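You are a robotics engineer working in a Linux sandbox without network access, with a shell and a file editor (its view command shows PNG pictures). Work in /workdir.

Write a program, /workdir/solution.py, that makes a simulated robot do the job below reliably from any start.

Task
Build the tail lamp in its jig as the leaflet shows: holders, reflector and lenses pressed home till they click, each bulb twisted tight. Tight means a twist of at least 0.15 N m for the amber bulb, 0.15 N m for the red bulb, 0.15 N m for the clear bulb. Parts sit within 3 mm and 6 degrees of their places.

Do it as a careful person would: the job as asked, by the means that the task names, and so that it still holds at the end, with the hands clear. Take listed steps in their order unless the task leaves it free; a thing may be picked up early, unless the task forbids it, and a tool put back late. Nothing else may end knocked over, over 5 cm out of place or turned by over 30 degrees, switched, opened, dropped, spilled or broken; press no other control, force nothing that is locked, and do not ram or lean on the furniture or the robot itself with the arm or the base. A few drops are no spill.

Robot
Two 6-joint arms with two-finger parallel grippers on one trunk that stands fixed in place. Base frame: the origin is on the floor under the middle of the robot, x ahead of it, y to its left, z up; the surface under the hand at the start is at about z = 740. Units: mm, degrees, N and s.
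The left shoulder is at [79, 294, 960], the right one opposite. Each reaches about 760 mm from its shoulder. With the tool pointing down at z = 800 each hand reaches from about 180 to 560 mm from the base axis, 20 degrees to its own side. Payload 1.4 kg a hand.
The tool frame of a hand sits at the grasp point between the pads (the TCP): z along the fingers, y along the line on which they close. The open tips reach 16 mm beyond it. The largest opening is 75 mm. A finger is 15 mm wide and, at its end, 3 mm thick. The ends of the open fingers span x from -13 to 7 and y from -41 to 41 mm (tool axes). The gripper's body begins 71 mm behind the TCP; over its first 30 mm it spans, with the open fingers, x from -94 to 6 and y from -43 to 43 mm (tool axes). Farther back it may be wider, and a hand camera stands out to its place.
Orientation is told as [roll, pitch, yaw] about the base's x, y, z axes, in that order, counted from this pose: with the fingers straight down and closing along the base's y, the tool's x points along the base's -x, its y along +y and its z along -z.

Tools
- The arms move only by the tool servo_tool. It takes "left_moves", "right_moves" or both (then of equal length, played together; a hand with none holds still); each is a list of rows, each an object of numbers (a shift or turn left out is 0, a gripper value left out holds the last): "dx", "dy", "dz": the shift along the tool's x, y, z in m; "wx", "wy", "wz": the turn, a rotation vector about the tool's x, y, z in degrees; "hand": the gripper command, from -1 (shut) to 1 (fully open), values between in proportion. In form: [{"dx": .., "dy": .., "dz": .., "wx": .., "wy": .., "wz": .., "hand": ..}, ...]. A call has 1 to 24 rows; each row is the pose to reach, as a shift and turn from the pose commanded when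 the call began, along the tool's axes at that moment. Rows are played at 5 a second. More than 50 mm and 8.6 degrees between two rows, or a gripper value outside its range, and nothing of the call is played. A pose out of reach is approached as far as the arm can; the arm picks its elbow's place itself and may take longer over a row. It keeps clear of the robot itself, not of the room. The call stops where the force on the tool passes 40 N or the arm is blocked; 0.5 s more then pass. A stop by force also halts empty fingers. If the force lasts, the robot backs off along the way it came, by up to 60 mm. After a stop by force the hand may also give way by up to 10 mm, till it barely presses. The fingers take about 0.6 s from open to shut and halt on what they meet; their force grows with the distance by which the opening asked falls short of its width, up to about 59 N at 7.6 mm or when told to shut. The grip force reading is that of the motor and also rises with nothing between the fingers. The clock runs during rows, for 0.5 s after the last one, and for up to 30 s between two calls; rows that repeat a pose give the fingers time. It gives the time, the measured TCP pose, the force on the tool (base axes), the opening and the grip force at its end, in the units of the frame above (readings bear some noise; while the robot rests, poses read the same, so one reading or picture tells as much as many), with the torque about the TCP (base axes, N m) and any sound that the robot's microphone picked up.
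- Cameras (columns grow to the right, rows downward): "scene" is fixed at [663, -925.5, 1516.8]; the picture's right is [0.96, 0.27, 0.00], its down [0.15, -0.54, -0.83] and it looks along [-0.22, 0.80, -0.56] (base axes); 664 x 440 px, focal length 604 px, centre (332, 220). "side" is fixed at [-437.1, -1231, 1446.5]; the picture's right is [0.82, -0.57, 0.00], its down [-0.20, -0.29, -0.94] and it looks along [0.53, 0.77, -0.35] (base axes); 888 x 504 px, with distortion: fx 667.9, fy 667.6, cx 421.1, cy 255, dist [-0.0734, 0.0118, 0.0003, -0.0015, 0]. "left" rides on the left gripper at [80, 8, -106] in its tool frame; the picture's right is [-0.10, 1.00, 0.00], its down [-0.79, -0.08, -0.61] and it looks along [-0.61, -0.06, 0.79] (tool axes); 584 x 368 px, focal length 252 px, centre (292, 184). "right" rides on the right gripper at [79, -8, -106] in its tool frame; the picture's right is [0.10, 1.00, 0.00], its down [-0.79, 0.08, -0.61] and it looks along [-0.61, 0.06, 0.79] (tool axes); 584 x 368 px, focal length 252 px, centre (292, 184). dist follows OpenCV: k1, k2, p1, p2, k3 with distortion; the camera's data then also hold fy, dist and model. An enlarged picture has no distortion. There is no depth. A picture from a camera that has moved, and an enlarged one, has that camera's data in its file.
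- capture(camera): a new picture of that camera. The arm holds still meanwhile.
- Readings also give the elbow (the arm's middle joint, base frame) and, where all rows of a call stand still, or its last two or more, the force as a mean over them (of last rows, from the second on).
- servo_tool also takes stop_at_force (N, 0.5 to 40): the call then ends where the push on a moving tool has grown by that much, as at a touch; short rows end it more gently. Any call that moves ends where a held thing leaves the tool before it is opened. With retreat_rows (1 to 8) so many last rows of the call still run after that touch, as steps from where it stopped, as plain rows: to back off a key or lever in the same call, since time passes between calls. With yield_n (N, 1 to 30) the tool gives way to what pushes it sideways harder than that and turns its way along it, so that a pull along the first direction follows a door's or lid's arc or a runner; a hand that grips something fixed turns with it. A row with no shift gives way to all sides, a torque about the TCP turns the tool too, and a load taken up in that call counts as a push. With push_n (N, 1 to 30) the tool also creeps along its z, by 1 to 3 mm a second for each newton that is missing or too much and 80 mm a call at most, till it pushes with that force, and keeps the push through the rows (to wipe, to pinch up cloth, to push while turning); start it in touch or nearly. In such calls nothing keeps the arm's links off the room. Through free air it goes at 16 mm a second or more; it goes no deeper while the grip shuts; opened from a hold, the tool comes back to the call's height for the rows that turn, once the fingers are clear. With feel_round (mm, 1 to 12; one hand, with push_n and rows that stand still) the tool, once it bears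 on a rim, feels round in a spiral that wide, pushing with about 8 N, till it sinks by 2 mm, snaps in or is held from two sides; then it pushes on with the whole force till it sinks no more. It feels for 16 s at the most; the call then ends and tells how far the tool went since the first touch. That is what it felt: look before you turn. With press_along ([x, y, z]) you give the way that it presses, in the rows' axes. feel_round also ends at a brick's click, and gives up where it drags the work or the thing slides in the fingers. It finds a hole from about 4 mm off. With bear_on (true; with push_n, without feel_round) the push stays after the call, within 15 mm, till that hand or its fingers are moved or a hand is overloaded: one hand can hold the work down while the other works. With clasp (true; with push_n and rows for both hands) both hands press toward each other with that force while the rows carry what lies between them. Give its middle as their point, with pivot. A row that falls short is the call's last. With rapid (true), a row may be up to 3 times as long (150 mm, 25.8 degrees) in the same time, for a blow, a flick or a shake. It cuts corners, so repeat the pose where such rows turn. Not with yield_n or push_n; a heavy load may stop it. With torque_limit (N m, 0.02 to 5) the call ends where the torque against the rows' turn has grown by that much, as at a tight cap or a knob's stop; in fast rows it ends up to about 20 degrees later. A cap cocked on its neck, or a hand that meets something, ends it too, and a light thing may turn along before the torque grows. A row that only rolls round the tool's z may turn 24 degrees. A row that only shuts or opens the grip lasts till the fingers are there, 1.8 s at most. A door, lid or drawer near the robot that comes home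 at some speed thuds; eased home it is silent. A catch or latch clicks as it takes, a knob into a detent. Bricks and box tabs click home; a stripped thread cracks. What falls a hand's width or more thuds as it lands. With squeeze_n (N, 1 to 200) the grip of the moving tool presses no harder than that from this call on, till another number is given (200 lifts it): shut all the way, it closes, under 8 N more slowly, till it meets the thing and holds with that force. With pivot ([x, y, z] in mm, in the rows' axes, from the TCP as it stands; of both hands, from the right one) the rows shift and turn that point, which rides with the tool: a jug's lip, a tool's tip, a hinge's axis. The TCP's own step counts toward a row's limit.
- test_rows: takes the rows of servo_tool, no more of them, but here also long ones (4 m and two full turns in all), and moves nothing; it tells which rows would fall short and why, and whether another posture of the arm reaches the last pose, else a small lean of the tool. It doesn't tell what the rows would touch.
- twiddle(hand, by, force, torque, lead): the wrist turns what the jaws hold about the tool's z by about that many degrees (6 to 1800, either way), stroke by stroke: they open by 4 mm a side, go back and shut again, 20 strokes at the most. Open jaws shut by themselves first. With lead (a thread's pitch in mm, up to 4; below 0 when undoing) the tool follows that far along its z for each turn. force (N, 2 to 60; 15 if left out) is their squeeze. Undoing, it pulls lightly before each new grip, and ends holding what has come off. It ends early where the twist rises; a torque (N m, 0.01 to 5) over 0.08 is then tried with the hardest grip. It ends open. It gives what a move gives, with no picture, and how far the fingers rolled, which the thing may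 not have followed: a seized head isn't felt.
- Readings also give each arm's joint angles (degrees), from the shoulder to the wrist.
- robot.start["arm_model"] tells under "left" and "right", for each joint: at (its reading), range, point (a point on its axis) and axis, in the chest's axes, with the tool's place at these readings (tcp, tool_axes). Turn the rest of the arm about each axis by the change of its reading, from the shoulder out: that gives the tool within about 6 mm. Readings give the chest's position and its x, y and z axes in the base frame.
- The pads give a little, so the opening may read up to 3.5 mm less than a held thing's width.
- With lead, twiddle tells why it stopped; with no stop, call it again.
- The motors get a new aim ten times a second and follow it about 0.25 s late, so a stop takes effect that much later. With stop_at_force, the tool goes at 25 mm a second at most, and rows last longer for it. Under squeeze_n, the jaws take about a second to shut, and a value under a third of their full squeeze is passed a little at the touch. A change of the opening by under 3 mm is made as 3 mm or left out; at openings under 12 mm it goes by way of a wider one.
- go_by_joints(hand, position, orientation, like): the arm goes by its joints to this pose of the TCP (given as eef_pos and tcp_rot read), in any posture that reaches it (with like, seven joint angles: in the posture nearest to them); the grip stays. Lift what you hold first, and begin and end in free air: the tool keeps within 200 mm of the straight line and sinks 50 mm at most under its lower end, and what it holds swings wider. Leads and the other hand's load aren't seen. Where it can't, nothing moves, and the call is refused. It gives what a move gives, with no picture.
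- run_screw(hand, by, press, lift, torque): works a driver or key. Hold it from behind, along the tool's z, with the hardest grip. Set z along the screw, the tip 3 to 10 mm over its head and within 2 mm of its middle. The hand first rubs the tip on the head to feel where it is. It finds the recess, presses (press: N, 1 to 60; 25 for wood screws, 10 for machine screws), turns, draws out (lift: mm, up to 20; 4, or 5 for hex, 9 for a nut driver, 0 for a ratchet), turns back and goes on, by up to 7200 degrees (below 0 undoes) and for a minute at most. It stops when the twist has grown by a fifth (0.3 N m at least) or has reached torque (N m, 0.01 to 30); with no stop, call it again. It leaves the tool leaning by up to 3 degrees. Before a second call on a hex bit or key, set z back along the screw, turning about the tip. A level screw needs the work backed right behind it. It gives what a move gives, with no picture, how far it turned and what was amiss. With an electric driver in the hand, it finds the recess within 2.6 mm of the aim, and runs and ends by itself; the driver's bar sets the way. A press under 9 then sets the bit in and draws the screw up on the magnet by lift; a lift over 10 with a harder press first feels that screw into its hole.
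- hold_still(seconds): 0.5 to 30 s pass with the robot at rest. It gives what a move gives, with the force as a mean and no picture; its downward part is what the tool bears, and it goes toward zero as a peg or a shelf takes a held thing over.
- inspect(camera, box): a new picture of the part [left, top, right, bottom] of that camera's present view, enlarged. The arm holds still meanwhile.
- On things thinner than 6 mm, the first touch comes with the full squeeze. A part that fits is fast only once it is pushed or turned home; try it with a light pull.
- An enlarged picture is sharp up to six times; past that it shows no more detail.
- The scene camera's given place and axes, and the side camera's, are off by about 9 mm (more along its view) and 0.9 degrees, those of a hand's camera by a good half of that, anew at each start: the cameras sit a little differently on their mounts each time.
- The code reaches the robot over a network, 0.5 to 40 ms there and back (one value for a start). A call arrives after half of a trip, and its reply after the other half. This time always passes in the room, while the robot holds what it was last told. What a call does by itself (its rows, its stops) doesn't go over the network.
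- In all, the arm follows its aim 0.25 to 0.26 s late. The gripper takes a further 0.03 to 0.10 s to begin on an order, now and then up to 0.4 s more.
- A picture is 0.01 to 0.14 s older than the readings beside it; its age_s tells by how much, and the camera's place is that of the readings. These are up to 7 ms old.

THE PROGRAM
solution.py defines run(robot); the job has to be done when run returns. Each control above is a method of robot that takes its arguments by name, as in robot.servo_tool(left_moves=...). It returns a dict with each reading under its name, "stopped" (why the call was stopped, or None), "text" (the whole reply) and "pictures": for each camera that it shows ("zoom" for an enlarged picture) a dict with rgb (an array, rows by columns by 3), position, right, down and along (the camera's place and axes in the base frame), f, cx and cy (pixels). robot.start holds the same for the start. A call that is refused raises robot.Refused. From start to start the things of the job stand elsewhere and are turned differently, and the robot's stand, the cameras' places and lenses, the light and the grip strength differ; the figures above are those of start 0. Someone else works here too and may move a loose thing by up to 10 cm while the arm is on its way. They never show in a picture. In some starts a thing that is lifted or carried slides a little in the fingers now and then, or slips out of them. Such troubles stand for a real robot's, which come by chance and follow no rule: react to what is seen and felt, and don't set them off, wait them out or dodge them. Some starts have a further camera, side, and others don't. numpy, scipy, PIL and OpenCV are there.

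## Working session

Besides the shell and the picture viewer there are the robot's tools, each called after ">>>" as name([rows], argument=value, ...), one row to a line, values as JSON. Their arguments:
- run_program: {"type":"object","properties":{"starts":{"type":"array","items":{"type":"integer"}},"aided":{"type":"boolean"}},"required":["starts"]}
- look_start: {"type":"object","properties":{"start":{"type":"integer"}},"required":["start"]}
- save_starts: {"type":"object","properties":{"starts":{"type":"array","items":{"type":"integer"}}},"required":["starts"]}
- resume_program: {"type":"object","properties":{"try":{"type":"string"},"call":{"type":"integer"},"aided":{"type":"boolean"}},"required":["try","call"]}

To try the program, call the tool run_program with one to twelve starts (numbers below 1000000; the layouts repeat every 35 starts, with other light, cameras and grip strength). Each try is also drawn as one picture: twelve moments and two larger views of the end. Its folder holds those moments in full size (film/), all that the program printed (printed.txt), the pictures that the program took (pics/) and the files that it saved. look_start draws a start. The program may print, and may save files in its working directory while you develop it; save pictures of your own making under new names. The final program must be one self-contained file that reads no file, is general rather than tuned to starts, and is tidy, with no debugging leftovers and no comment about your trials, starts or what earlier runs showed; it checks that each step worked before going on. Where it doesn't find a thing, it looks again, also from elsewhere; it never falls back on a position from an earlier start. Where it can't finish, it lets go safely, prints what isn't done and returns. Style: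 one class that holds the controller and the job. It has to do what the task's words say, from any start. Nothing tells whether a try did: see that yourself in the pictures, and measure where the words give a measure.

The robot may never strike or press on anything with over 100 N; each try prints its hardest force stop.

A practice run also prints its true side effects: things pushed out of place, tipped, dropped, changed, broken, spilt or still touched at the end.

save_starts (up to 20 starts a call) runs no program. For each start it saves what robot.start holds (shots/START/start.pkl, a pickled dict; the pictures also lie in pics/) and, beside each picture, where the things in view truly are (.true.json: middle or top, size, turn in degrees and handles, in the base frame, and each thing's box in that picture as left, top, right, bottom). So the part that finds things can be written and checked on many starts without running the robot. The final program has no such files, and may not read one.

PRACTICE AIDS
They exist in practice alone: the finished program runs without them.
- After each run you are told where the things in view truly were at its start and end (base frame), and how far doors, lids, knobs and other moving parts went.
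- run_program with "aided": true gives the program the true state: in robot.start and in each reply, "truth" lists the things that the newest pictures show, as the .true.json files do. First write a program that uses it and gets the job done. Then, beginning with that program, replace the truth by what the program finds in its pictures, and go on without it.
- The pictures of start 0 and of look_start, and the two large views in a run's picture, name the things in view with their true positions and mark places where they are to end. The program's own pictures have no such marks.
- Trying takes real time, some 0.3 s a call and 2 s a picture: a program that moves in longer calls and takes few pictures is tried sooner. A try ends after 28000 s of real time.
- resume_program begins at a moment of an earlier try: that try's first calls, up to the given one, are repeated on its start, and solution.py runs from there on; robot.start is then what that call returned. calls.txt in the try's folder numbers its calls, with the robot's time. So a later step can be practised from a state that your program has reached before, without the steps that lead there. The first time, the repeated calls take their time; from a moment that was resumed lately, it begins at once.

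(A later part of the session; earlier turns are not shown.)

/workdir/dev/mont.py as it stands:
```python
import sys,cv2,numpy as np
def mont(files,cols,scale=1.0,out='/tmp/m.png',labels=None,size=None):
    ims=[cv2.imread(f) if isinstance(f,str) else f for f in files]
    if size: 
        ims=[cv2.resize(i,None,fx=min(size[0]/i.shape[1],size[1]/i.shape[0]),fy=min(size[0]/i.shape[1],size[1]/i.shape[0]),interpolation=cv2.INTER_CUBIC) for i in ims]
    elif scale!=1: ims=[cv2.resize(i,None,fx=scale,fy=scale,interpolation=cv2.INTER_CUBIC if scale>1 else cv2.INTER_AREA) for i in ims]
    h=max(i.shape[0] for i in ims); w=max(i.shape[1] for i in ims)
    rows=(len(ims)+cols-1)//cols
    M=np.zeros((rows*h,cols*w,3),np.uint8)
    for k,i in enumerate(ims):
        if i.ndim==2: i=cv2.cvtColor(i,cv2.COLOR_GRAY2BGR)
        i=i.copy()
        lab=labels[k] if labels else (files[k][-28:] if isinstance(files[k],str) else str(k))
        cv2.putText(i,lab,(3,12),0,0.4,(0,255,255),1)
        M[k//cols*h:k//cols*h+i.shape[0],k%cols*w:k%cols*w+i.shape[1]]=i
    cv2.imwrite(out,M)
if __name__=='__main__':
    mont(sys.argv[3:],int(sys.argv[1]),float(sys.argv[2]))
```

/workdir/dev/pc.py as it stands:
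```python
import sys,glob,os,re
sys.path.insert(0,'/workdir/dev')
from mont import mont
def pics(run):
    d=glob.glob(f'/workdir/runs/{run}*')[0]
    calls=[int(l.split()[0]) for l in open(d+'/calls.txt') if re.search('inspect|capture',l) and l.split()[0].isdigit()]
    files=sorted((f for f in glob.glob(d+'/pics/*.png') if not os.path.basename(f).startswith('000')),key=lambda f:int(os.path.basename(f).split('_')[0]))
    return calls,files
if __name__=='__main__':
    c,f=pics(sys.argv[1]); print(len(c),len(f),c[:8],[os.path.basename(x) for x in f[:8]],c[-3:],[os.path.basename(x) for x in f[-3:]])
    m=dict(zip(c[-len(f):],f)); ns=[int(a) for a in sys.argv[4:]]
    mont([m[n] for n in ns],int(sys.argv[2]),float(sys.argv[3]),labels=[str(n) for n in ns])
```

```bash
cd /workdir; dev/sm.sh 084; grep -n "^= \|DROP\| plan" runs/084_start4006/log.txt | tail -80 | cut -c1-170
```

```text
== 084_start4006 Not done: green holder, blue holder, yellow holder, amber bulb, red bulb, clear 
plan green holder right lean0 cost999.0; plan red lens left lean0 cost37.5; plan red lens right lean-64 cost32.2; plan red lens right lean-64 cost32.4; DROP red lens #150; plan green holder right lean0 cost999.0; plan clear lens left lean0 cost40.7; plan clear lens right lean-64 cost36.8; plan clear lens right lean-64 cost35.4; DROP clear lens #188; plan green holder right lean0 cost999.0; locate green holder! #269; install green holder! #269; plan green holder right lean0 cost999.0; locate green holder! #380; install green holder! #380; plan green holder right lean0 cost999.0; locate green holder! #479; install green holder! #479; install green holder! #482; install green holder! #485; install green holder! #488; install green holder! #491 
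== 084_start4007 The tail lamp is built.
caught ! #239; insert amber bulb! #241; install amber bulb! #241; SLID clear bulb [ -1.5   0.1   3.5   0.  -19.4  -0.6] #360; insert red lens x3; DROP clear lens #517 
== 084_start4008 The tail lamp is built.
pick housing! #72; insert yellow holder x5; DROP amber lens #451; insert amber lens! #452; install amber lens! #452; plan amber lens left lean90 cost34.7; plan amber lens left lean0 cost999.0; locate amber lens! #484; install amber lens! #484; THUD #544; DROP red lens #544; insert red lens! #545; install red lens! #545; DROP clear lens #634; insert clear lens! #635; install clear lens! #635 
== 084_start4009 The tail lamp is built.
DROP amber lens #402; insert amber lens! #403; install amber lens! #403; DROP red lens #511; insert red lens! #512; install red lens! #512; plan red lens left lean-120 cost35.0; insert red lens x3; DROP clear lens #599; insert clear lens! #600; install clear lens! #600; plan clear lens left lean-42 cost34.1 
== 084_start4010 The tail lamp is built.
DROP housing #121; insert housing! #123; install housing! #123; insert reflector x5; THUD #429; DROP amber lens #429; insert amber lens! #430; install amber lens! #430; DROP red lens #477; insert red lens! #478; install red lens! #478; DROP clear lens #556; insert clear lens! #557; install clear lens! #557; plan clear lens left lean-12 cost39.0 
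== 084_start4011 Not done: red lens, clear lens
plan amber bulb right lean84 cost43.1; plan amber bulb right lean84 cost38.5; DROP amber bulb #213; plan amber bulb right lean84 cost38.5; plan red bulb right lean-114 cost31.4; SLID clear bulb [-3.6  0.1 -3.8  0.  14.   2.7] #361; DROP red lens #482; insert red lens! #483; install red lens! #483; locate red lens! #535; install red lens! #535; locate red lens! #588; install red lens! #588; plan red lens right lean132 cost25.6; locate red lens! #656; install red lens! #656; install red lens! #659; install red lens! #662; install red lens! #665 
151: plan red lens left lean0 cost37.5 final=False skew0 to[395.4 179.9 786. ]
159:= pick red lens -> True #126 t205
169:= set_down red lens -> None #135 t216
170: plan red lens right lean-64 cost32.2 final=True skew0 to[731.6 -51.1 798.2]
175:= locate red lens -> True #140 t224
176: plan red lens right lean-64 cost32.4 final=True skew0 to[731.6 -51.1 798.2]
185:= pick red lens -> True #148 t237
187: DROP red lens at [458.7  94.6 862.7] 5/16 #150
190:= draw_near green holder -> True #151 t244
191: plan green holder right lean0 cost999.0 final=True skew0 to[547.8 237.4 788.3]
194:= locate green holder -> True #154 t250
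195: plan green holder right lean0 cost999.0 final=True skew0 to[547.8 237.4 788.3]
196: plan clear lens left lean0 cost40.7 final=False skew0 to[380.6 194.5 786. ]
197: plan clear lens left lean0 cost40.7 final=False skew0 to[380.6 194.5 786. ]
202:= locate clear lens -> True #159 t260
203: plan clear lens left lean0 cost40.7 final=False skew0 to[380.6 194.5 786. ]
211:= pick clear lens -> True #166 t272
220:= set_down clear lens -> None #174 t284
221: plan clear lens right lean-64 cost36.8 final=True skew0 to[731.2 -48.  798.2]
226:= locate clear lens -> True #179 t292
227: plan clear lens right lean-64 cost35.4 final=True skew0 to[731.2 -48.  798.2]
235:= pick clear lens -> True #186 t303
237: DROP clear lens at [692.9 -64.3 860.4] 14/16 #188
240:= draw_near green holder -> True #189 t312
241: plan green holder right lean0 cost999.0 final=True skew0 to[547.8 237.4 788.3]
245: plan green holder right lean0 cost999.0 final=True skew0 to[547.8 237.4 788.3]
262:= search green holder -> True #225 t345
263: plan green holder right lean30 cost7.4 final=False skew0 to[350.  -12.8 775.1]
267: plan green holder right lean30 cost7.4 final=False skew0 to[350.  -12.8 775.1]
284:= search green holder -> True #261 t387
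285: plan green holder right lean0 cost999.0 final=True skew0 to[547.8 237.4 788.3]
289: plan green holder right lean0 cost999.0 final=True skew0 to[547.8 237.4 788.3]
293:= locate green holder -> False #269 t399
294:= install green holder -> False #269 t399
298:= sight_seated housing -> [0.3 0.1 0.6 0.6 0.3 0.4] #272 t402
299:= check_housing  -> True #272 t402
300:= left_standing green holder -> False #272 t402
314:= search green holder -> True #300 t426
315: plan green holder right lean0 cost999.0 final=True skew0 to[547.7 237.6 788.3]
319: plan green holder right lean0 cost999.0 final=True skew0 to[547.7 237.6 788.3]
336:= search green holder -> True #336 t460
337: plan green holder right lean30 cost7.4 final=False skew0 to[350.  -12.8 775.1]
341: plan green holder right lean30 cost7.4 final=False skew0 to[350.  -12.8 775.1]
358:= search green holder -> True #372 t504
359: plan green holder right lean0 cost999.0 final=True skew0 to[547.7 237.6 788.3]
363: plan green holder right lean0 cost999.0 final=True skew0 to[547.7 237.6 788.3]
367:= locate green holder -> False #380 t516
368:= install green holder -> False #380 t516
372:= sight_seated housing -> [ 0.4 -0.1  0.7  0.5  0.2  0.4] #383 t519
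373:= check_housing  -> True #383 t519
374:= left_standing green holder -> False #383 t519
388:= search green holder -> True #411 t543
389: plan green holder right lean0 cost999.0 final=True skew0 to[547.6 237.5 788.3]
393: plan green holder right lean0 cost999.0 final=True skew0 to[547.6 237.5 788.3]
410:= search green holder -> True #447 t577
411: plan green holder right lean30 cost7.4 final=False skew0 to[350.  -12.8 775.1]
415: plan green holder right lean30 cost7.4 final=False skew0 to[350.  -12.8 775.1]
425:= search green holder -> True #469 t608
426: plan green holder right lean0 cost999.0 final=True skew0 to[547.6 237.5 788.3]
431: plan green holder right lean0 cost999.0 final=True skew0 to[547.6 237.5 788.3]
435:= locate green holder -> False #479 t624
436:= install green holder -> False #479 t624
440:= sight_seated housing -> [0.1 0.4 0.2 0.8 0.4 0.6] #482 t626
441:= check_housing  -> True #482 t626
442:= left_standing green holder -> False #482 t626
443:= install green holder -> False #482 t626
447:= sight_seated housing -> [0.1 0.4 0.2 0.6 0.5 0.6] #485 t628
448:= check_housing  -> True #485 t628
449:= left_standing green holder -> False #485 t628
450:= install green holder -> False #485 t628
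454:= sight_seated housing -> [0.3 0.1 0.7 0.7 0.2 0.4] #488 t630
455:= check_housing  -> True #488 t630
456:= left_standing green holder -> False #488 t630
457:= install green holder -> False #488 t630
461:= sight_seated housing -> [0.3 0.1 0.5 0.6 0.4 0.5] #491 t631
462:= check_housing  -> True #491 t631
463:= left_standing green holder -> False #491 t631
464:= install green holder -> False #491 t631
468:= sight_seated housing -> [0.2 0.3 0.4 0.6 0.4 0.5] #494 t633
469:= check_housing  -> True #494 t633
```

```bash
cd /workdir; grep -n "DROP" runs/084_start4011/log.txt; awk '/DROP red lens/{f=1} f' runs/084_start4011/log.txt | cut -c1-190 | head -150
```

```text
278: DROP amber bulb at [ 443.5 -171.2  834.4] 3/12 #213
636: DROP red lens at [499.1 129.3 881.8] 16/16 #482
 DROP red lens at [499.1 129.3 881.8] 16/16 #482
  #483 t703 l6  at[500.9 128.6 882.1] F[-2.2  0.7  0.3] M0.01 w0.0 g42 
 LOST slip red lens lean-24 w55.8 #483
= insert red lens -> False #483 t703
= install red lens -> False #483 t703
  #485 t706 l13  at[467.4 116.  853.5] F[ 2.8 -0.7 -0.3] M-0.02 w75.1 g0 
 refit jig q0.38 found0.97 col0.39 n396 d[ 0.2 -0.6  0.7] rot[ 0.2 -0.3  0.1] #486 
 refit housing q0.66 found0.81 col0.82 n529 d[ 0.7 -0.6  0.6] rot[ 0.7 -0.6 -0.3] #486 true[499.0, 100.0, 760.0] tilt0 mine[500.2 100.  760.9]
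= sight_seated housing -> [ 0.7  0.8  0.6  0.7 -0.6 -0.3] #486 t706
= check_housing  -> True #486 t706
= left_standing red lens -> False #486 t706
 plan red lens left lean0 cost3.6 final=True skew0 to[500.  123.2 811.3]
  #488 t710 l13  at[493.5 129.1 870.1] F[-3.2  0.6 -0.5] M-0.02 w75.1 g0 
 wayup q0.12 -> q0.12 z[-0.1 -0.   1. ] {435: [1.4, 0.9]}
 accept red lens False q0.12 at[491.2 125.9 794.9] tilt7 err[ 1.2  2.9 -2.1] ttilt7 #489
 accept red lens False q0.10 at[491.6 125.6 793.7] tilt7 err[ 1.6  2.6 -3.3] ttilt7 #490
 plan red lens left lean0 cost3.6 final=True skew0 to[500.  123.2 811.3]
  #492 t715 l14  at[476.5 135.7 865.9] F[ 1.7 -0.8 -0.8] M0.0 w75.1 g0 
 wayup q0.13 -> q0.19 z[ 0.  -1.  -0.1] {478: [0.5, 0.5]}
 accept red lens False q0.19 at[528.1 111.2 787.6] tilt98 err[ 38.1 -11.8  -9.4] ttilt7 #493
 accept red lens False q0.13 at[523.4 119.6 797.9] tilt2 err[33.4 -3.4  0.9] ttilt7 #494
  #496 t718 l12  at[269.8 369.7 960.9] F[ 1.2  0.2 -0.1] M0.01 w32.6 g0 
  #499 t721 l9  at[430.2 369.8 958.4] F[-2.5  0.3 -0.4] M-0.02 w0.0 g0 
  #502 t724 l10  at[406.2 119.9 959.9] F[-1.3 -0.3 -0.2] M-0.02 w0.0 g0 
  #505 t725 l6  at[280.2  79.4 960.3] F[ 1.6 -1.6  0. ] M-0.01 w0.0 g0 
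 accept red lens True q0.47 at[493.8 124.7 792.9] tilt6 err[ 3.8  1.7 -4.1] ttilt7 #506
= search red lens -> True #506 t725
 plan red lens left lean0 cost3.3 final=True skew0 to[500.  123.2 811.3]
  #508 t729 l10  at[469.6 114.6 878.4] F[-2.6  1.4 -0.4] M-0.01 w75.1 g0 
 wayup q0.13 -> q0.13 z[-0.1  0.   1. ] {457: [1.1, 0.7]}
 accept red lens False q0.13 at[492.8 124.9 794.4] tilt6 err[ 2.8  1.9 -2.6] ttilt7 #509
 accept red lens False q0.11 at[492.8 124.8 794.1] tilt6 err[ 2.8  1.8 -2.9] ttilt7 #510
 plan red lens left lean0 cost3.3 final=True skew0 to[500.  123.2 811.3]
  #512 t734 l16  at[482.5 148.2 882.4] F[ 3.8 -1.1 -0.2] M0.04 w75.1 g0 
 wayup q0.00 -> q0.00 z[-0.1 -0.   1. ] {466: [1.2, 0.8]}
 accept red lens False q0.00 at[491.2 124.7 796.3] tilt8 err[ 1.2  1.7 -0.7] ttilt7 #513
 accept red lens False q0.00 at[491.1 124.5 796.1] tilt8 err[ 1.1  1.5 -0.9] ttilt7 #514
  #516 t737 l14  at[270.  289.8 961.4] F[ 1.6 -0.3  0.7] M-0.03 w27.5 g0 
  #519 t740 l9  at[428.6 290.4 958.9] F[-0.7 -0.7  0.5] M0.05 w0.0 g42 
  #522 t742 l10  at[404.8  40.7 958.7] F[ 0.8 -0.3  0.5] M0.01 w0.0 g42 
  #525 t744 l6  at[281.9  -1.1 961.3] F[ 1.  -2.5  0.5] M-0.03 w0.0 g42 
 accept red lens True q0.49 at[492.3 125.7 791.5] tilt7 err[ 2.3  2.7 -5.5] ttilt7 #526
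= search red lens -> True #526 t744
 plan red lens left lean0 cost3.7 final=True skew0 to[500.  123.2 811.3]
  #528 t748 l11  at[478.2 103.8 878.8] F[-2.3  1.6  0.1] M-0.01 w74.8 g0 
 wayup q0.10 -> q0.10 z[-0.1 -0.   1. ] {537: [1.3, 0.8]}
 accept red lens False q0.10 at[491.4 125.  795.4] tilt7 err[ 1.4  2.  -1.6] ttilt7 #529
 accept red lens False q0.09 at[491.9 125.5 794.6] tilt7 err[ 1.9  2.5 -2.4] ttilt7 #530
 plan red lens left lean0 cost3.7 final=True skew0 to[500.  123.2 811.3]
  #532 t754 l24  at[492.4 153.8 879.2] F[-1.2  0.   0. ] M0.03 w74.8 g0 
  #533 t755 l3  at[498.1 150.9 879.2] F[-1.   0.1 -0.6] M0.01 w74.8 g0 
 wayup q0.10 -> q0.10 z[-0.1 -0.   1. ] {464: [1.3, 0.5]}
 accept red lens False q0.10 at[491.  124.6 795.9] tilt7 err[ 1.   1.6 -1.1] ttilt7 #534
 accept red lens False q0.09 at[490.8 123.6 794.8] tilt8 err[ 0.8  0.6 -2.2] ttilt7 #535
= locate red lens -> False #535 t755
= install red lens -> False #535 t755
  #537 t760 l17  at[464.7 107.7 852.4] F[ 2.7 -1.1  0.4] M-0.05 w74.8 g0 
 refit jig q0.38 found0.97 col0.39 n525 d[ 0.3 -0.7  0.5] rot[ 0.2 -0.3  0. ] #538 
 refit housing q0.55 found0.78 col0.71 n765 d[ 0.6 -0.5  0.6] rot[ 0.7 -0.3 -0.1] #538 true[499.0, 100.0, 760.0] tilt0 mine[500.2 100.  760.6]
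= sight_seated housing -> [ 0.6  0.8  0.6  0.7 -0.3 -0.1] #538 t760
= check_housing  -> True #538 t760
= left_standing red lens -> False #538 t760
  #540 t764 l12  at[268.4 329.4 961.3] F[ 1.8 -0.3  1.2] M-0.01 w33.3 g0 
  #543 t766 l9  at[429.9 328.  959. ] F[-2.4  0.3 -0.7] M-0.01 w0.0 g0 
  #546 t769 l10  at[404.9  80.  959.2] F[-2.8  1.8 -1.7] M-0.04 w0.0 g0 
  #549 t771 l6  at[278.9  40.5 960.4] F[ 1.1 -0.2 -0.2] M-0.01 w0.0 g0 
 accept red lens True q0.58 at[493.9 125.5 792.5] tilt6 err[ 3.9  2.5 -4.5] ttilt7 #550
= search red lens -> True #550 t771
 plan red lens left lean0 cost3.5 final=True skew0 to[500.  123.3 811.3]
  #552 t775 l15  at[489.2 126.3 882.6] F[ 1.5 -1.   1.1] M0.02 w74.8 g0 
 wayup q0.11 -> q0.11 z[-0.1  0.   1. ] {443: [1.3, 1.0]}
 accept red lens False q0.11 at[491.2 124.6 795.3] tilt8 err[ 1.2  1.6 -1.7] ttilt7 #553
 accept red lens False q0.10 at[491.8 124.2 793.9] tilt7 err[ 1.8  1.2 -3.1] ttilt7 #554
 plan red lens left lean0 cost3.5 final=True skew0 to[500.  123.3 811.3]
  #556 t779 l13  at[469.3 134.8 881.5] F[ 2.1 -0.1 -0.7] M0.05 w74.8 g0 
 wayup q0.29 -> q0.29 z[-0.1  0.   1. ] {476: [1.4, 0.7], 640: [1.5, 0.7]}
 accept red lens False q0.29 at[491.5 124.1 796.5] tilt8 err[ 1.5  1.1 -0.5] ttilt7 #558
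 accept red lens True q0.27 at[492.  123.7 795.5] tilt7 err[ 2.   0.7 -1.5] ttilt7 #559
 plan red lens left lean0 cost3.7 final=True skew0 to[500.  123.3 811.3]
  #561 t783 l9  at[466.6 113.4 882.6] F[ 1.  -1.   0.6] M-0.02 w74.8 g0 
 wayup q0.13 -> q0.13 z[-0.1  0.   1. ] {458: [1.0, 0.7]}
 accept red lens False q0.13 at[492.4 124.8 794.8] tilt6 err[ 2.4  1.8 -2.2] ttilt7 #562
 accept red lens False q0.11 at[491.5 124.5 795. ] tilt7 err[ 1.5  1.5 -2. ] ttilt7 #563
 plan red lens left lean0 cost3.7 final=True skew0 to[500.  123.3 811.3]
  #565 t788 l16  at[481.2 148.  883. ] F[ 0.7  0.4 -1.6] M0.04 w74.8 g0 
 wayup q0.00 -> q0.00 z[-0.1 -0.   1. ] {464: [1.2, 0.7]}
 accept red lens False q0.00 at[491.5 124.6 796. ] tilt8 err[ 1.5  1.6 -1. ] ttilt7 #566
 accept red lens False q0.00 at[491.4 124.5 795.9] tilt8 err[ 1.4  1.5 -1.1] ttilt7 #567
  #569 t791 l12  at[270.4 371.1 961.9] F[ 1.  -0.3  0.8] M-0.02 w32.6 g0 
  #572 t793 l9  at[430.  370.  957.4] F[-2.8  0.2 -1.3] M0.01 w0.0 g0 
  #575 t796 l10  at[405.7 119.7 961.6] F[ 1.7 -1.6  0.8] M-0.02 w0.0 g0 
  #578 t798 l6  at[279.   81.3 961.5] F[ 1.  -1.   0.9] M-0.03 w0.0 g0 
 accept red lens True q0.47 at[493.7 125.  792.8] tilt6 err[ 3.7  2.  -4.2] ttilt7 #579
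= search red lens -> True #579 t798
 plan red lens left lean0 cost3.3 final=True skew0 to[500.  123.3 811.3]
  #581 t802 l15  at[480.8 101.4 879.3] F[-0.8 -0.9  0.8] M-0.02 w75.1 g0 
 wayup q0.10 -> q0.10 z[-0.1 -0.   1. ] {539: [1.4, 0.8]}
 accept red lens False q0.10 at[491.8 126.  795.9] tilt8 err[ 1.8  3.  -1.1] ttilt7 #582
 accept red lens False q0.08 at[492.2 126.4 794.8] tilt7 err[ 2.2  3.4 -2.2] ttilt7 #583
 plan red lens left lean0 cost3.3 final=True skew0 to[500.  123.3 811.3]
  #585 t809 l24  at[493.8 153.3 880.9] F[-0.4 -0.1 -1. ] M0.01 w75.1 g0 
  #586 t810 l3  at[499.3 150.4 881.7] F[-1.   0.3 -1.1] M0.0 w75.1 g0 
 wayup q0.10 -> q0.10 z[-0.1 -0.   1. ] {466: [1.3, 0.5]}
 accept red lens False q0.10 at[490.6 124.5 795.6] tilt7 err[ 0.6  1.5 -1.4] ttilt7 #587
 accept red lens False q0.09 at[490.2 123.1 794.2] tilt8 err[ 0.2  0.1 -2.8] ttilt7 #588
= locate red lens -> False #588 t810
= install red lens -> False #588 t810
  #590 t815 l17  at[464.8 107.5 852.6] F[ 2.7 -1.6  0.2] M-0.03 w75.1 g0 
 refit jig q0.38 found0.97 col0.39 n519 d[ 0.3 -1.1  0.4] rot[ 0.2 -0.3 -0. ] #591 
 refit housing q0.54 found0.77 col0.70 n783 d[ 0.6 -0.5  0.7] rot[ 0.8 -0.4 -0.2] #591 true[499.0, 100.0, 760.0] tilt0 mine[500.2  99.6 760.6]
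= sight_seated housing -> [ 0.6  0.7  0.7  0.8 -0.4 -0.2] #591 t815
= check_housing  -> True #591 t815
= left_standing red lens -> False #591 t815
  #593 t818 l11  at[268.7 289.5 960.6] F[ 1.2 -0.1 -0.1] M0.02 w36.0 g0 
  #596 t821 l9  at[431.3 289.  958.4] F[ 0.5  0.2 -0.2] M0.01 w0.7 g0 
  #599 t824 l10  at[402.5  40.2 960.9] F[ 1.4 -1.   0.5] M-0.04 w0.7 g0 
  #602 t825 l6  at[280.8  -0.4 960.9] F[ 1.3 -1.8  0.4] M-0.01 w0.7 g0 
 accept red lens True q0.56 at[495.2 126.4 789.3] tilt176 err[ 5.2  3.4 -7.7] ttilt7 #603
= search red lens -> True #603 t825
 plan red lens right lean132 cost25.6 final=False skew0 to[344.9   2.  774.9]
  #605 t829 l11  at[263.6 329.3 995.1] F[0.7 0.1 0.9] M0.02 w0.7 g0 
  #607 t834 r20  at[456.4  83.3 867.2] F[-1.8 -2.1 -0.1] M0.04 w74.8 g0 
 wayup q0.09 -> q0.10 z[-0.1 -0.   1. ] {586: [1.0, 0.5]}
 accept red lens False q0.10 at[492.2 125.8 796.1] tilt8 err[ 2.2  2.8 -0.9] ttilt7 #608
 accept red lens False q0.07 at[492.  125.7 794.4] tilt173 err[ 2.   2.7 -2.6] ttilt7 #609
 plan red lens right lean132 cost25.6 final=False skew0 to[344.9   2.  774.9]
  #611 t837 r3  at[454.4  90.2 872.5] F[-1.8 -3.  -0.1] M0.0 w74.8 g0 
 wayup q0.09 -> q0.09 z[-0.1 -0.   1. ] {586: [1.3, 0.6]}
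 accept red lens False q0.09 at[489.9 127.1 795.6] tilt8 err[-0.1  4.1 -1.4] ttilt7 #612
 accept red lens False q0.07 at[490.1 127.3 793.6] tilt173 err[ 0.1  4.3 -3.4] ttilt7 #613
  #615 t841 r17  at[ 267.4 -329.6  996. ] F[ 0.1  0.2 -0.2] M-0.02 w74.8 g0 
  #617 t843 l4  at[269.7 330.  959.6] F[-0.7  1.   0.4] M-0.03 w0.7 g0 
  #620 t845 l9  at[428.  329.8 959.4] F[-2.3 -0.2 -1.7] M-0.04 w0.7 g0 
  #623 t848 l10  at[405.6  80.9 958.5] F[-2.5  1.  -0.4] M-0.02 w0.7 g0 
  #626 t850 l6  at[279.9  40.6 960.5] F[ 0.9 -0.3 -0.1] M-0.03 w0.7 g0 
 accept red lens True q0.66 at[494.5 125.2 792. ] tilt6 err[ 4.5  2.2 -5. ] ttilt7 #627
= search red lens -> True #627 t850
 plan red lens left lean0 cost3.4 final=True skew0 to[500.  123.3 811.3]
  #629 t853 l9  at[471.  112.8 879.3] F[ 0.  -0.3  1. ] M-0.04 w74.8 g0 
 wayup q0.13 -> q0.13 z[-0.1  0.   1. ] {461: [1.1, 0.7]}
 accept red lens False q0.13 at[492.8 124.  794.5] tilt6 err[ 2.8  1.  -2.5] ttilt7 #630
 accept red lens False q0.11 at[492.9 124.5 793.6] tilt5 err[ 2.9  1.5 -3.4] ttilt7 #631
 plan red lens left lean0 cost3.4 final=True skew0 to[500.  123.3 811.3]
  #633 t858 l16  at[483.7 150.  879.9] F[ 2.4 -1.2  1.1] M0.06 w74.8 g0 
 wayup q0.00 -> q0.00 z[-0.1 -0.   1. ] {463: [1.2, 0.7]}
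 accept red lens False q0.00 at[491.3 124.6 796.1] tilt8 err[ 1.3  1.6 -0.9] ttilt7 #634
 accept red lens False q0.00 at[491.1 124.6 796. ] tilt8 err[ 1.1  1.6 -1. ] ttilt7 #635
  #637 t861 l12  at[269.8 370.8 962.3] F[ 1.8  0.7 -1.5] M-0.04 w33.3 g0 
  #640 t863 l9  at[430.3 369.9 957.6] F[-1.   0.3  0.5] M-0.01 w0.0 g42 
  #643 t866 l10  at[404.4 119.6 961. ] F[ 2.6 -1.   0. ] M0.01 w0.0 g42 
```

```bash
cd /workdir; cat src/30_sight.py
```

```text
    # ------------------------------------------------------------ finding things

    def colour_map(self, view, colour):
        """How surely each pixel has a colour, from 0 to 1."""
        if colour not in view.colours:
            red, green, blue = (np.log((channel + 5) / float(tint))
                                for channel, tint in zip(cv2.split(view.smooth), self.tint[view.hand]))
            values = (red - green, blue - green, (red + green + blue) / 3)
            inside = [np.minimum(value - low, high - value) / soft + .5
                      for value, (low, high), soft in zip(values, COLOURS[colour], (.04, .04, .25))]
            view.colours[colour] = np.clip(np.minimum.reduce(inside), 0, 1)
        return view.colours[colour]

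    def balance(self, view):
        """Takes the bench top's colour from a picture that shows mostly the bench."""
        seen = view.smooth[~view.mask] + 5
        seen = seen[seen.sum(1) > np.percentile(seen.sum(1), 35)]
        self.tint[view.hand] = np.median(seen, axis=0)
        view.colours.clear()

    def known(self, *but):
        return [t for t in self.things.values()
                if t.T is not None and all(t is not other for other in but + tuple(self.held.values()))]

    def support(self, thing, spot):
        """The height of what a thing at this spot stands on."""
        height = BENCH_Z
        if thing.kind not in ("jig", "board", "leaflet"):
            for other in self.known(thing):
                if other.kind in ("jig", "board", "housing"):
                    base = other.shape.solids[0].corners
                    if (np.abs(apply(inv(other.T), np.r_[spot[:2], other.T[2, 3]])[:2]) < base.max(0)[:2]).all():
                        height = max(height, apply(other.T, base)[:, 2].max())
        return height

    def on_bench(self, spot):
        """Whether a spot lies over the bench, and near enough to be of use."""
        x, y, _ = apply(inv(self.jig.T), spot)
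        return (BENCH_X[0] < x < BENCH_X[1] and BENCH_Y[0] - 30 < y < BENCH_Y[1]
                and any(norm((spot - shoulder)[:2]) < TOO_FAR for shoulder in self.shoulder.values()))

    def blind(self, view, thing):
        """The pixels that tell nothing about a thing: the hand, other things and all but the bench.

        A thing that has fallen may have rolled against the leaflet's foot."""
        out, foot = view.mask.copy(), 35 * (thing.rests is thing.all_rests)
        if thing is not self.jig:
            out |= ~covered(view, self.jig.T, [(x, y, z) for x in np.linspace(*BENCH_X, 25)
                                               for y in np.linspace(*BENCH_Y, 25) for z in (-JIG_TOP, 30)])
        for other in self.known(thing):
            if other.kind == "leaflet":
                card = other.shape.edges[:, :3]
                out |= grown(covered(view, other.T, card[card[:, 2] >= foot]), int(view.f / 40))
            elif apply(inv(view.T) @ other.T, other.corners)[:, 2].min() > 20:
                for colour, area in painted(view, other, other.T).items():
                    if colour not in ("brown", "wood", "black") or alike(colour, thing.colour):
                        out |= grown(area, int(1.5 + view.f / 250))
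        return out

    def blobs(self, view, thing, blind):
        """Patches of a thing's colour as (promise, pixel), the likeliest first."""
        colours = [thing.colour] + ["black"] * (thing.kind == "reflector" and thing.rests is thing.all_rests)
        found = ((np.max([self.colour_map(view, colour) for colour in colours], 0) > .5) & ~blind).astype(np.uint8)
        found = cv2.morphologyEx(found, cv2.MORPH_OPEN, np.ones((3, 3), np.uint8))
        found = cv2.morphologyEx(found, cv2.MORPH_CLOSE, np.ones((5, 5), np.uint8))
        _, _, stats, centres = cv2.connectedComponentsWithStats(found)
        out = []
        for k in np.argsort(-stats[1:, cv2.CC_STAT_AREA])[:10] + 1:
            spot = on_plane(view, centres[k], BENCH_Z + thing.rests[0][2, 3] + thing.middle[2])
            outline = pixels(view, shift(*spot[:2], BENCH_Z) @ thing.rests[0], thing.corners)
            ratio = stats[k, cv2.CC_STAT_AREA] / max(cv2.contourArea(cv2.convexHull(outline.astype(np.float32))), 1)
            distance = norm(spot - view.T[:3, 3])
            if ratio > .1 and distance < 900:
                out.append((min(ratio / .7, 1, 1.5 / ratio) / (distance + 300), centres[k]))
        return sorted(out, key=lambda blob: -blob[0])

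    def match(self, view, thing, pixel, blind, again=2):
        """The few resting poses near a pixel that cover a thing's colours best."""
        height = apply(thing.rests[0], thing.middle)[2]
        floor = self.support(thing, on_plane(view, pixel, BENCH_Z + 5 + height))
        spot = on_plane(view, pixel, floor + height)
        scale = 24 * apply(inv(view.T), spot)[2] / (thing.radius * view.f)
        warp = np.c_[scale * np.eye(2), 56 - scale * np.asarray(pixel)]
        small = Record(T=view.T, f=view.f * scale, centre=(view.centre - pixel) * scale + 38, size=np.array([76, 76]))
        evidence, tried = {}, []
        for colour in {p.colour for p in thing.shape.patches} & set(COLOURS):
            vote = ((2 * self.colour_map(view, colour) - .9) * ~blind).astype(np.float32)
            evidence[colour] = cv2.warpAffine(cv2.GaussianBlur(vote, (0, 0), max(.4 / scale, .3)), warp, (112, 112))
        for r, rest in enumerate(thing.rests):
            upright = abs(rest[2, 2]) > .9
            span = 360 if not upright else 360 / thing.symmetry if thing.symmetry else 1
            for yaw in np.arange(0, span, 15 if thing.radius < 60 else 6):
                T = shift(*spot[:2], floor) @ turn(2, yaw) @ rest
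                score = sum(cv2.matchTemplate(evidence[colour], area.astype(np.float32), cv2.TM_CCORR)
                            for colour, area in painted(small, thing, T).items() if colour in evidence)
                _, best, _, corner = cv2.minMaxLoc(score)
                moved = on_plane(view, pixel + (np.array(corner) - 18) / scale, spot[2])
                tried.append((best, r, shift(*(moved - spot)) @ T))
        tried.sort(key=lambda entry: -entry[0])
        chosen = [tried[0][1:]]
        for score, r, T in tried:
            same = [other for k, other in chosen if k == r]
            if score > .75 * tried[0][0] and len(same) < 3 and all(self.apart(thing, T, U)[1] > 40 for U in same):
                chosen.append((r, T))
        better = pixels(view, chosen[0][1], thing.middle)
        if again and norm(better - pixel) * scale > (2 if thing.radius > 60 else 8):
            return self.match(view, thing, better, blind, again - 1)
        return [T for _, T in chosen]

    @staticmethod
    def apart(thing, A, B):
        """The distance and the angle between two poses of a thing, but for turns that don't show."""
        distance = norm(apply(A, thing.middle) - apply(B, thing.middle))
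        if not thing.symmetry:
            return distance, angle_between(A[:3, 2], B[:3, 2])
        return distance, min(norm(between(A @ turn(2, 360 * k / thing.symmetry), B)[3:])
                             for k in range(thing.symmetry))

    @staticmethod
    def spread(thing, T, across, up, tilt, yaw):
        """The covariance of a thing's pose from deviations of its middle in the base's axes."""
        J = carried(pose(thing.middle, T[:3, :3].T))
        return J @ np.diag(np.square([across, across, up, tilt, tilt, yaw])) @ J.T

    def agreement(self, view, thing, T, blind):
        """How well the colours agree with a thing at T, from 0 to 1, and how much of it shows."""
        X = apply(inv(view.T) @ T, thing.corners)
        outline = project(view, X).astype(np.float32)
        size = max(cv2.contourArea(cv2.convexHull(outline)), 1)
        rim = int(np.sqrt(size) / 7) + 2
        low, high = np.clip([outline.min(0) - rim, outline.max(0) + rim + 1], 0, view.size).astype(int)
        if X[:, 2].min() < 20 or (high - low).min() < 4:
            return 0., 0.
        window = np.s_[low[1]:high[1], low[0]:high[0]]
        areas = painted(Record(T=view.T, f=view.f, centre=view.centre - low, size=high - low), thing, T)
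        whole, open_ = np.logical_or.reduce(list(areas.values())), ~blind[window]
        right = sum((self.colour_map(view, colour)[window] if colour in COLOURS else area)[area & open_].sum()
                    for colour, area in areas.items())
        spilt = self.colour_map(view, thing.colour)[window][grown(whole, rim) & ~grown(whole, 1) & open_].sum()
        shown = (whole & open_).sum()
        return right / (shown + spilt + 1), min(shown / size, 1.)

    def settle(self, view, thing, T, slack=1.):
        """Fits a thing that rests at about T."""
        depth = max(apply(inv(view.T) @ T, thing.middle)[2], 50)
        T = shift(z=self.support(thing, apply(T, thing.middle)) - apply(T, thing.corners)[:, 2].min()) @ T
        return fit_edges(view, thing.shape, T, self.spread(thing, T, 15, slack, slack, 15),
                         max(thing.radius / 14, 3.5) * view.f / depth, view.mask)

    def find(self, thing, views, near=None, slack=1., tries=5):
        """The fit of a thing that agrees best with these views, if need be within 120 mm of a pose."""
        blinds, fits = [self.blind(view, thing) for view in views], []
        spot = None if near is None else apply(near, thing.middle)
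        blobs = [(promise, k, pixel) for k, view in enumerate(views)
                 for promise, pixel in self.blobs(view, thing, blinds[k])
                 if near is None or norm(on_plane(view, pixel, spot[2]) - spot) < 120 + thing.radius]
        guesses = [(k, T) for _, k, pixel in sorted(blobs, key=lambda blob: -blob[0])[:tries]
                   for T in self.match(views[k], thing, pixel, blinds[k])]
        for k, T in guesses + [(0, near)] * (near is not None):
            fit = self.settle(views[k], thing, T, slack)
            if fit and (not thing.grasps or self.on_bench(apply(fit.T, thing.middle))):
                colour, shown = np.array([self.agreement(v, thing, fit.T, b) for v, b in zip(views, blinds)]).T
                fit.colour, fit.view = colour @ shown / max(shown.sum(), .7), views[k]
                fit.quality = fit.colour * fit.found
                fits.append(fit)
        for view in views:
            view.colours.clear()
        return max(fits, key=lambda fit: fit.quality * np.sqrt(fit.hits.sum()), default=None)

    def find_leaflet(self, views):
        """Finds the leaflet's lower edge, beyond the jig, in a plan of the bench made from the views."""
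        leaflet, edge = self.things["leaflet"], np.inf
        slope = leaflet.corners[:, 2].max() / leaflet.corners[:, 1].max()
        x, y = np.meshgrid(np.arange(-480, 481, 4.), np.arange(20, 441, 4.))
        strip = np.full((17, 121), -1, np.float32)
        strip[9:, 8:-8] = 1
        frames = [self.jig.T @ shift(z=-JIG_TOP) @ turn(2, yaw) for yaw in range(-24, 25, 2)]
        for _ in range(2):
            tried = []
            for frame in frames:
                votes = np.zeros(x.shape, np.float32)
                for view in views:
                    X = apply(inv(view.T) @ frame, np.stack([x, y, slope * np.clip(y - edge, 0, 40)], -1))
                    vote = ((2 * self.colour_map(view, "white") - 1) * ~view.mask).astype(np.float32)
                    votes += (cv2.remap(vote, project(view, X).astype(np.float32), None, cv2.INTER_LINEAR)
                              * (X[..., 2] > 50))
                _, score, _, (i, j) = cv2.minMaxLoc(cv2.matchTemplate(np.clip(votes, -1, 1), strip, cv2.TM_CCORR))
                tried.append((score, x[0, i + 60], y[j + 9, 0] - 2, frame))
            score, middle, edge, frame = max(tried, key=lambda entry: entry[0])
            frames = [frame]
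        if score > .35 * strip.size:
            leaflet.T = frame @ shift(middle, edge)

    # ------------------------------------------------------------ calibration

    def sight_fingers(self, view):
        """Notes where the camera sees its own fingers."""
        hand = view.hand
        tool, J = view.T @ inv(camera_mount(hand)), carried(camera_mount(hand))
        cov, nothing = J @ np.diag(np.square(MOUNT_SPREAD)) @ J.T, np.zeros_like(view.mask)
        starts = [view.T @ shift(x, y, z) @ inv(camera_mount(hand))
                  for x in (-5, 5) for y in (-5, 5) for z in (-10, 0, 10)]
        fits = [fit_edges(view, finger_shape(view.width), tool, cov, view.f / 22, nothing, T) for T in starts]
        fit = max(filter(None, fits), key=lambda fit: fit.found, default=None)
        if fit and fit.found > .5:
            self.note(view, fit, (.6, .6, .6, .5, .5, .5), False)

    def note(self, view, fit, noise, of_jig):
        """Keeps a view's sighting of the jig or the fingers for the calibration, in place of an earlier one."""
        cov = inv(fit.information + 1e-6 * np.eye(6)) + np.diag(np.square(noise))
        self.sightings = [s for s in self.sightings if s.joints is not view.joints]
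        self.sightings.append(Record(hand=view.hand, joints=view.joints, seen=inv(view.T) @ fit.T, of_jig=of_jig,
                                     weight=np.linalg.cholesky(inv(cov)).T))
        view.found = fit.found
        self.calibrate()
        self.place_view(view)

    def calibrate(self):
        """Solves for both arms' joint offsets and shifts, their cameras' seats and the jig's place."""
        def arm(hand, x):
            """Fifteen unknowns make an arm; it is nearly true at a usual pose before its shoulder."""
            shoulder = self.shoulder[hand]
            usual = pose(shoulder + (280, 0, -100), DOWN)
            bent = arm_links(hand, shoulder, arm_joints(hand, shoulder, usual) + x[..., :6])[0]
            return x[..., :6], x[..., 12:] + (usual - bent)[..., :3, 3], camera_mount(hand) @ step(x[..., 6:12])

        def jig_at(x):
            return shift(z=BENCH_Z + JIG_TOP) @ step(x[..., [0, 1, 0, 0, 0, 2]] * (1, 1, 0, 0, 0, 1))

        def misses(X):
            out = [X[:, :30] / np.tile(np.r_[JOINT_SPREAD, MOUNT_SPREAD, 3, 3, 3], 2), (X[:, 30:] - x[30:]) / 200]
            for k, hand in enumerate(SIDE):
                joints, offset, mount = arm(hand, X[:, 15 * k:15 * k + 15])
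                for s in (s for s in self.sightings if s.hand == hand):
                    tool = arm_links(hand, self.shoulder[hand] + offset, s.joints + joints)[0]
                    miss = between(mount @ s.seen,
                                   inv(tool) @ jig_at(X[:, 30:]) if s.of_jig else np.eye(4)) @ s.weight.T
                    out.append(miss / (1 + miss[0] @ miss[0] / 40) ** .5)
            return np.hstack(out)

        jig = np.eye(4) if self.jig.T is None else self.jig.T
        x = np.r_[self.solved, jig[:2, 3], np.degrees(np.arctan2(jig[1, 0], jig[0, 0]))]
        for _ in range(20):
            m = misses(x + np.vstack([np.zeros(33), 1e-4 * np.eye(33)]))
            change = np.linalg.lstsq((m[1:] - m[0]).T / 1e-4, -m[0], rcond=None)[0]
            x = x + change
            if np.abs(change).max() < .02:
                break
        self.solved = x[:30]
        for k, hand in enumerate(SIDE):
            self.joint_offset[hand], self.arm_offset[hand], self.mount[hand] = arm(hand, x[15 * k:15 * k + 15])
        if self.jig.T is not None:
            self.jig.T = jig_at(x[30:])
```

```bash
cd /workdir; cat dev/harness.py; cat dev/res.sh dev/res.py; python3 dev/pc.py 084_start4011 2 1 489 493 509 513; ls runs/084_start4011/st | tr '\n' ' '
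```

```text
from devtools import *
import os,traceback
LOG=open('log.txt','a',buffering=1)
def say(*a,show=False):
    print(*a,file=LOG)
    if show: print(*a)
class Dev(TailLampJob):
    truth={}; npic=0; ncall=0; JITTER=0
    def call(s,name,**kw):
        r=super().call(name,**kw); s.ncall+=1
        for t in r.get('truth') or []: s.truth[t['name']]=t
        if name=='test_rows' and 'short' in r['text']: say('  test',r['text'][:120])
        if 'clock' in r and name not in('capture','inspect'):
            h='left' if 'left_moves' in kw or kw.get('hand')=='left' else 'right'
            o=' '.join(f'{k[:4]}{v}' for k,v in kw.items() if not k.endswith('_moves')); n=len(kw.get(h+'_moves',[]))
            extra=[l.replace('the force on the tool changed by as much as was asked; the commanded pose now lies on the row\'s line, as far','FORCE..')[:150] for l in r['text'].splitlines() if not l.startswith(('clock','left_','right_','chest','truth','left joints','right joints'))]
            extra=[l.split('..')[0] for l in extra]
            say(f"  #{s.ncall} t{r['clock']:.0f} {h[0]}{name if name!='servo_tool' else n} {o} at{s.tool(h)[:3,3]} F{np.array(r[h+'_wrist_force'])} M{r[h+'_moment'][2]} w{r[h+'_width']} g{r[h+'_grip_force']:.0f}",' | '.join(extra)[:400])
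        return r
    def refit(s,view,thing,T,cov,starts=3):
        f=super().refit(view,thing,T,cov,starts)
        if starts==1: return f
        tr=s.truth.get(NAMES.get(thing.name,thing.name))
        say(f' refit {thing.name}',None if not f else f"q{f.quality:.2f} found{f.found:.2f} col{f.colour:.2f} n{f.count} d{(apply(f.T,thing.middle)-apply(T,thing.middle))} rot{between(T,f.T)[3:]}",f'#{s.ncall}',f"true{tr['centre']} tilt{tr['tilt']} mine{apply(f.T,thing.middle)}" if tr and f else '')
        if f:
            view.items=getattr(view,'items',[])+[(Record(edges=f.points),f.T,f.hits)]; os.makedirs('ov',exist_ok=True); cv2.imwrite(f'ov/{s.ncall:03d}.png',dots(view,view.items))
        return f
    def snap(s,view,kind):
        os.makedirs('cases',exist_ok=True)
        d={k:getattr(s,k) for k in 'joint_offset arm_offset mount tint shoulder chest wanted truth ncall'.split()}
        d['view']={k:getattr(view,k) for k in 'hand f centre size width joints'.split()}; d['png']=cv2.imencode('.png',view.rgb)[1]
        d['things']={n:{k:getattr(t,k) for k in ('T','home','grip','anchor','width') if hasattr(t,k)} for n,t in s.things.items()}
        d['held']={h:t and t.name for h,t in s.held.items()}; d['lean']=s.held[view.hand].grasp.lean
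        pickle.dump(d,open(f'cases/{s.ncall:04d}{kind}.pkl','wb'))
    def check_grip(s,view):
        s.snap(view,'g'); t=s.held[view.hand]; a=t.anchor; f=super().check_grip(view)
        if t.anchor is not a: say(f' SLID {t.name} {between(inv(a),inv(t.anchor))} #{s.ncall}')
        return f
    def line_up(s,thing,hand):
        g=super().line_up(thing,hand); tr=s.truth.get(NAMES.get(thing.name,thing.name)); hs=s.truth.get('tail lamp housing')
        if g is None: say(' lineup None'); return g
        if s.JITTER and FITS[thing.kind].press:
            if not hasattr(thing,'jit'): a=np.random.uniform(0,6.28); thing.jit=s.JITTER*np.array([np.cos(a),np.sin(a),0]); say(' JITTER',thing.jit)
            g=shift(*thing.jit)@g
        est=apply(s.aim(hand)*0+s.tool(hand)@thing.grip,thing.middle)-apply(g@thing.grip,thing.middle); msg=''
        if tr and hs and thing is not s.housing:
            frame=pose(np.array(hs['centre'])-(0,0,12),s.jig.T[:3,:3]); true=np.array(tr['centre'])-apply(frame@inv(s.housing.T)@s.seat(thing),thing.middle); msg=f"err{est-true} ttilt{tr['tilt']}"
        say(f" lineup {thing.name} est{est} tilt{angle_between((s.tool(hand)@thing.grip)[:3,2],(0,0,1)):.0f} {msg} #{s.ncall}"); return g
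    def accept(s,thing,fit,least):
        ok=TailLampJob.accept(thing,fit,least); t=s.truth.get(NAMES.get(thing.name,thing.name))
        say(f' accept {thing.name} {ok}',None if not fit else f"q{fit.quality:.2f} at{apply(fit.T,thing.middle)} tilt{angle_between(fit.T[:3,2],(0,0,1)):.0f}", '' if not(t and fit) else f"err{apply(fit.T,thing.middle)-t['centre']} ttilt{t['tilt']}",f'#{s.ncall}')
        return ok
    def sign_of_lie(s,view,lens,T):
        r=super().sign_of_lie(view,lens,T); d=s.__dict__.setdefault('_sg',{}).setdefault(round(view.f),{}); k=tuple(T[:3,2].round().astype(int).tolist()); d[k]=max(d.get(k,0),round(float(r),1)); return r
    def which_way_up(s,lens,view,fit):
        s._sg={}; q=fit.quality; f=super().which_way_up(lens,view,fit); say(f' wayup q{q:.2f} ->',f and f'q{f.quality:.2f} z{f.T[:3,2]}',{k:sorted(d.values())[:-3:-1] for k,d in s._sg.items()}); return f
    def still_holds(s,hand):
        t=s.held[hand]; r=super().still_holds(hand)
        if t and not r: say(f' LOST slip {t.name} lean{t.grasp.lean} w{t.width} #{s.ncall}')
        return r
    def lower(s,hand,goal,force=10):
        r=super().lower(hand,goal,force); say(f' lower left{r:.1f} {s.held[hand] and s.held[hand].name}'); return r
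    def attempt(s,action,*a):
        def g(*a):
            try: return action(*a)
            except Exception: say(traceback.format_exc(),show=True); raise
        g.__name__=action.__name__
        return super().attempt(g,*a)
    def plan(s,thing):
        m=super().plan(thing); say(f" plan {thing.name} {m.hand} lean{m.grasp.lean} cost{m.cost:.1f} final={m.final} skew{getattr(m,'skew',0):.0f} to{m.release[:3,3]}"); return m
    def save(s,name='state.pkl'):
        pickle.dump({k:v for k,v in s.__dict__.items() if k not in('robot','reading')}|{'start':s.robot.start},open(name,'wb'))
    def restore(s,path):
        d=pickle.load(open(path,'rb')); st=d.pop('start'); fresh=s.things; s.__dict__.update(d); s.reading=s.robot.start
        for n,t in s.things.items():
            t.tries=t.moves=t.missed=t.doubts=0; t.errand=None
            if not hasattr(t,'snapped'): t.snapped=t.home and t.kind in ('holder','lens','reflector')
            t.rests=fresh[n].all_rests if t.rests is t.all_rests else fresh[n].rests
            for k in ('all_rests','grasps')+(() if n=='housing' else ('shape','corners')):
                if hasattr(fresh[n],k): setattr(t,k,getattr(fresh[n],k))
        s.housing=s.things['housing']
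        for t in s.things.values():
            if t.home and t.T is not None and t is not s.housing: s.housing.shape=join(s.housing.shape,moved(t.shape,inv(s.housing.T)@t.T)); t.T=None
        real=s.robot
        class R:
            start=st
            def __getattr__(_,n): return getattr(real,n)
        s.robot=R()
    def install(s,thing):
        os.makedirs('st',exist_ok=True); s.save(f'st/{s.ncall}.pkl'); return super().install(thing)
def traced(name):
    f=getattr(Dev,name)
    def g(s,*a,**k):
        lab=next((x.name for x in a if hasattr(x,'name')),''); r=f(s,*a,**k)
        v=r if isinstance(r,(bool,np.bool_,type(None))) else between(r.off@s.seat(a[1]),r.T) if name=='sight_seated' else (r.hand,r.grasp.lean,r.stroke,round(r.cost,1)) if name=='overhead' else 'ok'
        say(f'= {name} {lab} -> {v} #{s.ncall} t{s.reading["clock"]:.0f}'); return r
    setattr(Dev,name,g)
for n in 'survey pick set_down insert sight_seated check_housing reseat left_standing tighten install clear_jig locate search overhead push_home secure caught draw_near'.split(): traced(n)
def dots(view,items):
    im=view.rgb[...,::-1].copy()
    for sh,T,hits in items:
        for p,h in zip(pixels(view,T,sh.edges).round().astype(int),hits):
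            if 0<=p[1]<im.shape[0] and 0<=p[0]<im.shape[1]: im[p[1],p[0]]=(0,255,0) if h else (255,0,255)
    return im
def resumed(robot,path):
    d=pickle.load(open(path,'rb')); j=Dev(Fake(d['start'])); j.robot=robot; j.restore(path); return j
#!/bin/bash
python3 /workdir/dev/build.py; sed "s/RUN/$1/;s/CALL/$2/" /workdir/dev/res.py > /workdir/solution.py
import sys
sys.path.insert(0,'/workdir/dev')
from harness import *
def run(robot):
    j=resumed(robot,'/workdir/runs/RUN/st/CALL.pkl'); Dev.survey=lambda s:True; j.run()
159 159 [5, 8, 11, 14, 17, 20, 23, 26] ['005_left.png', '009_left.png', '012_left.png', '015_left.png', '019_left.png', '023_left.png', '026_left.png', '030_left.png'] [662, 665, 668] ['711_zoom.png', '714_zoom.png', '717_zoom.png']
109.pkl 139.pkl 171.pkl 199.pkl 279.pkl 344.pkl 414.pkl 441.pkl 470.pkl 486.pkl 538.pkl 591.pkl 64.pkl 659.pkl 662.pkl 665.pkl 
```

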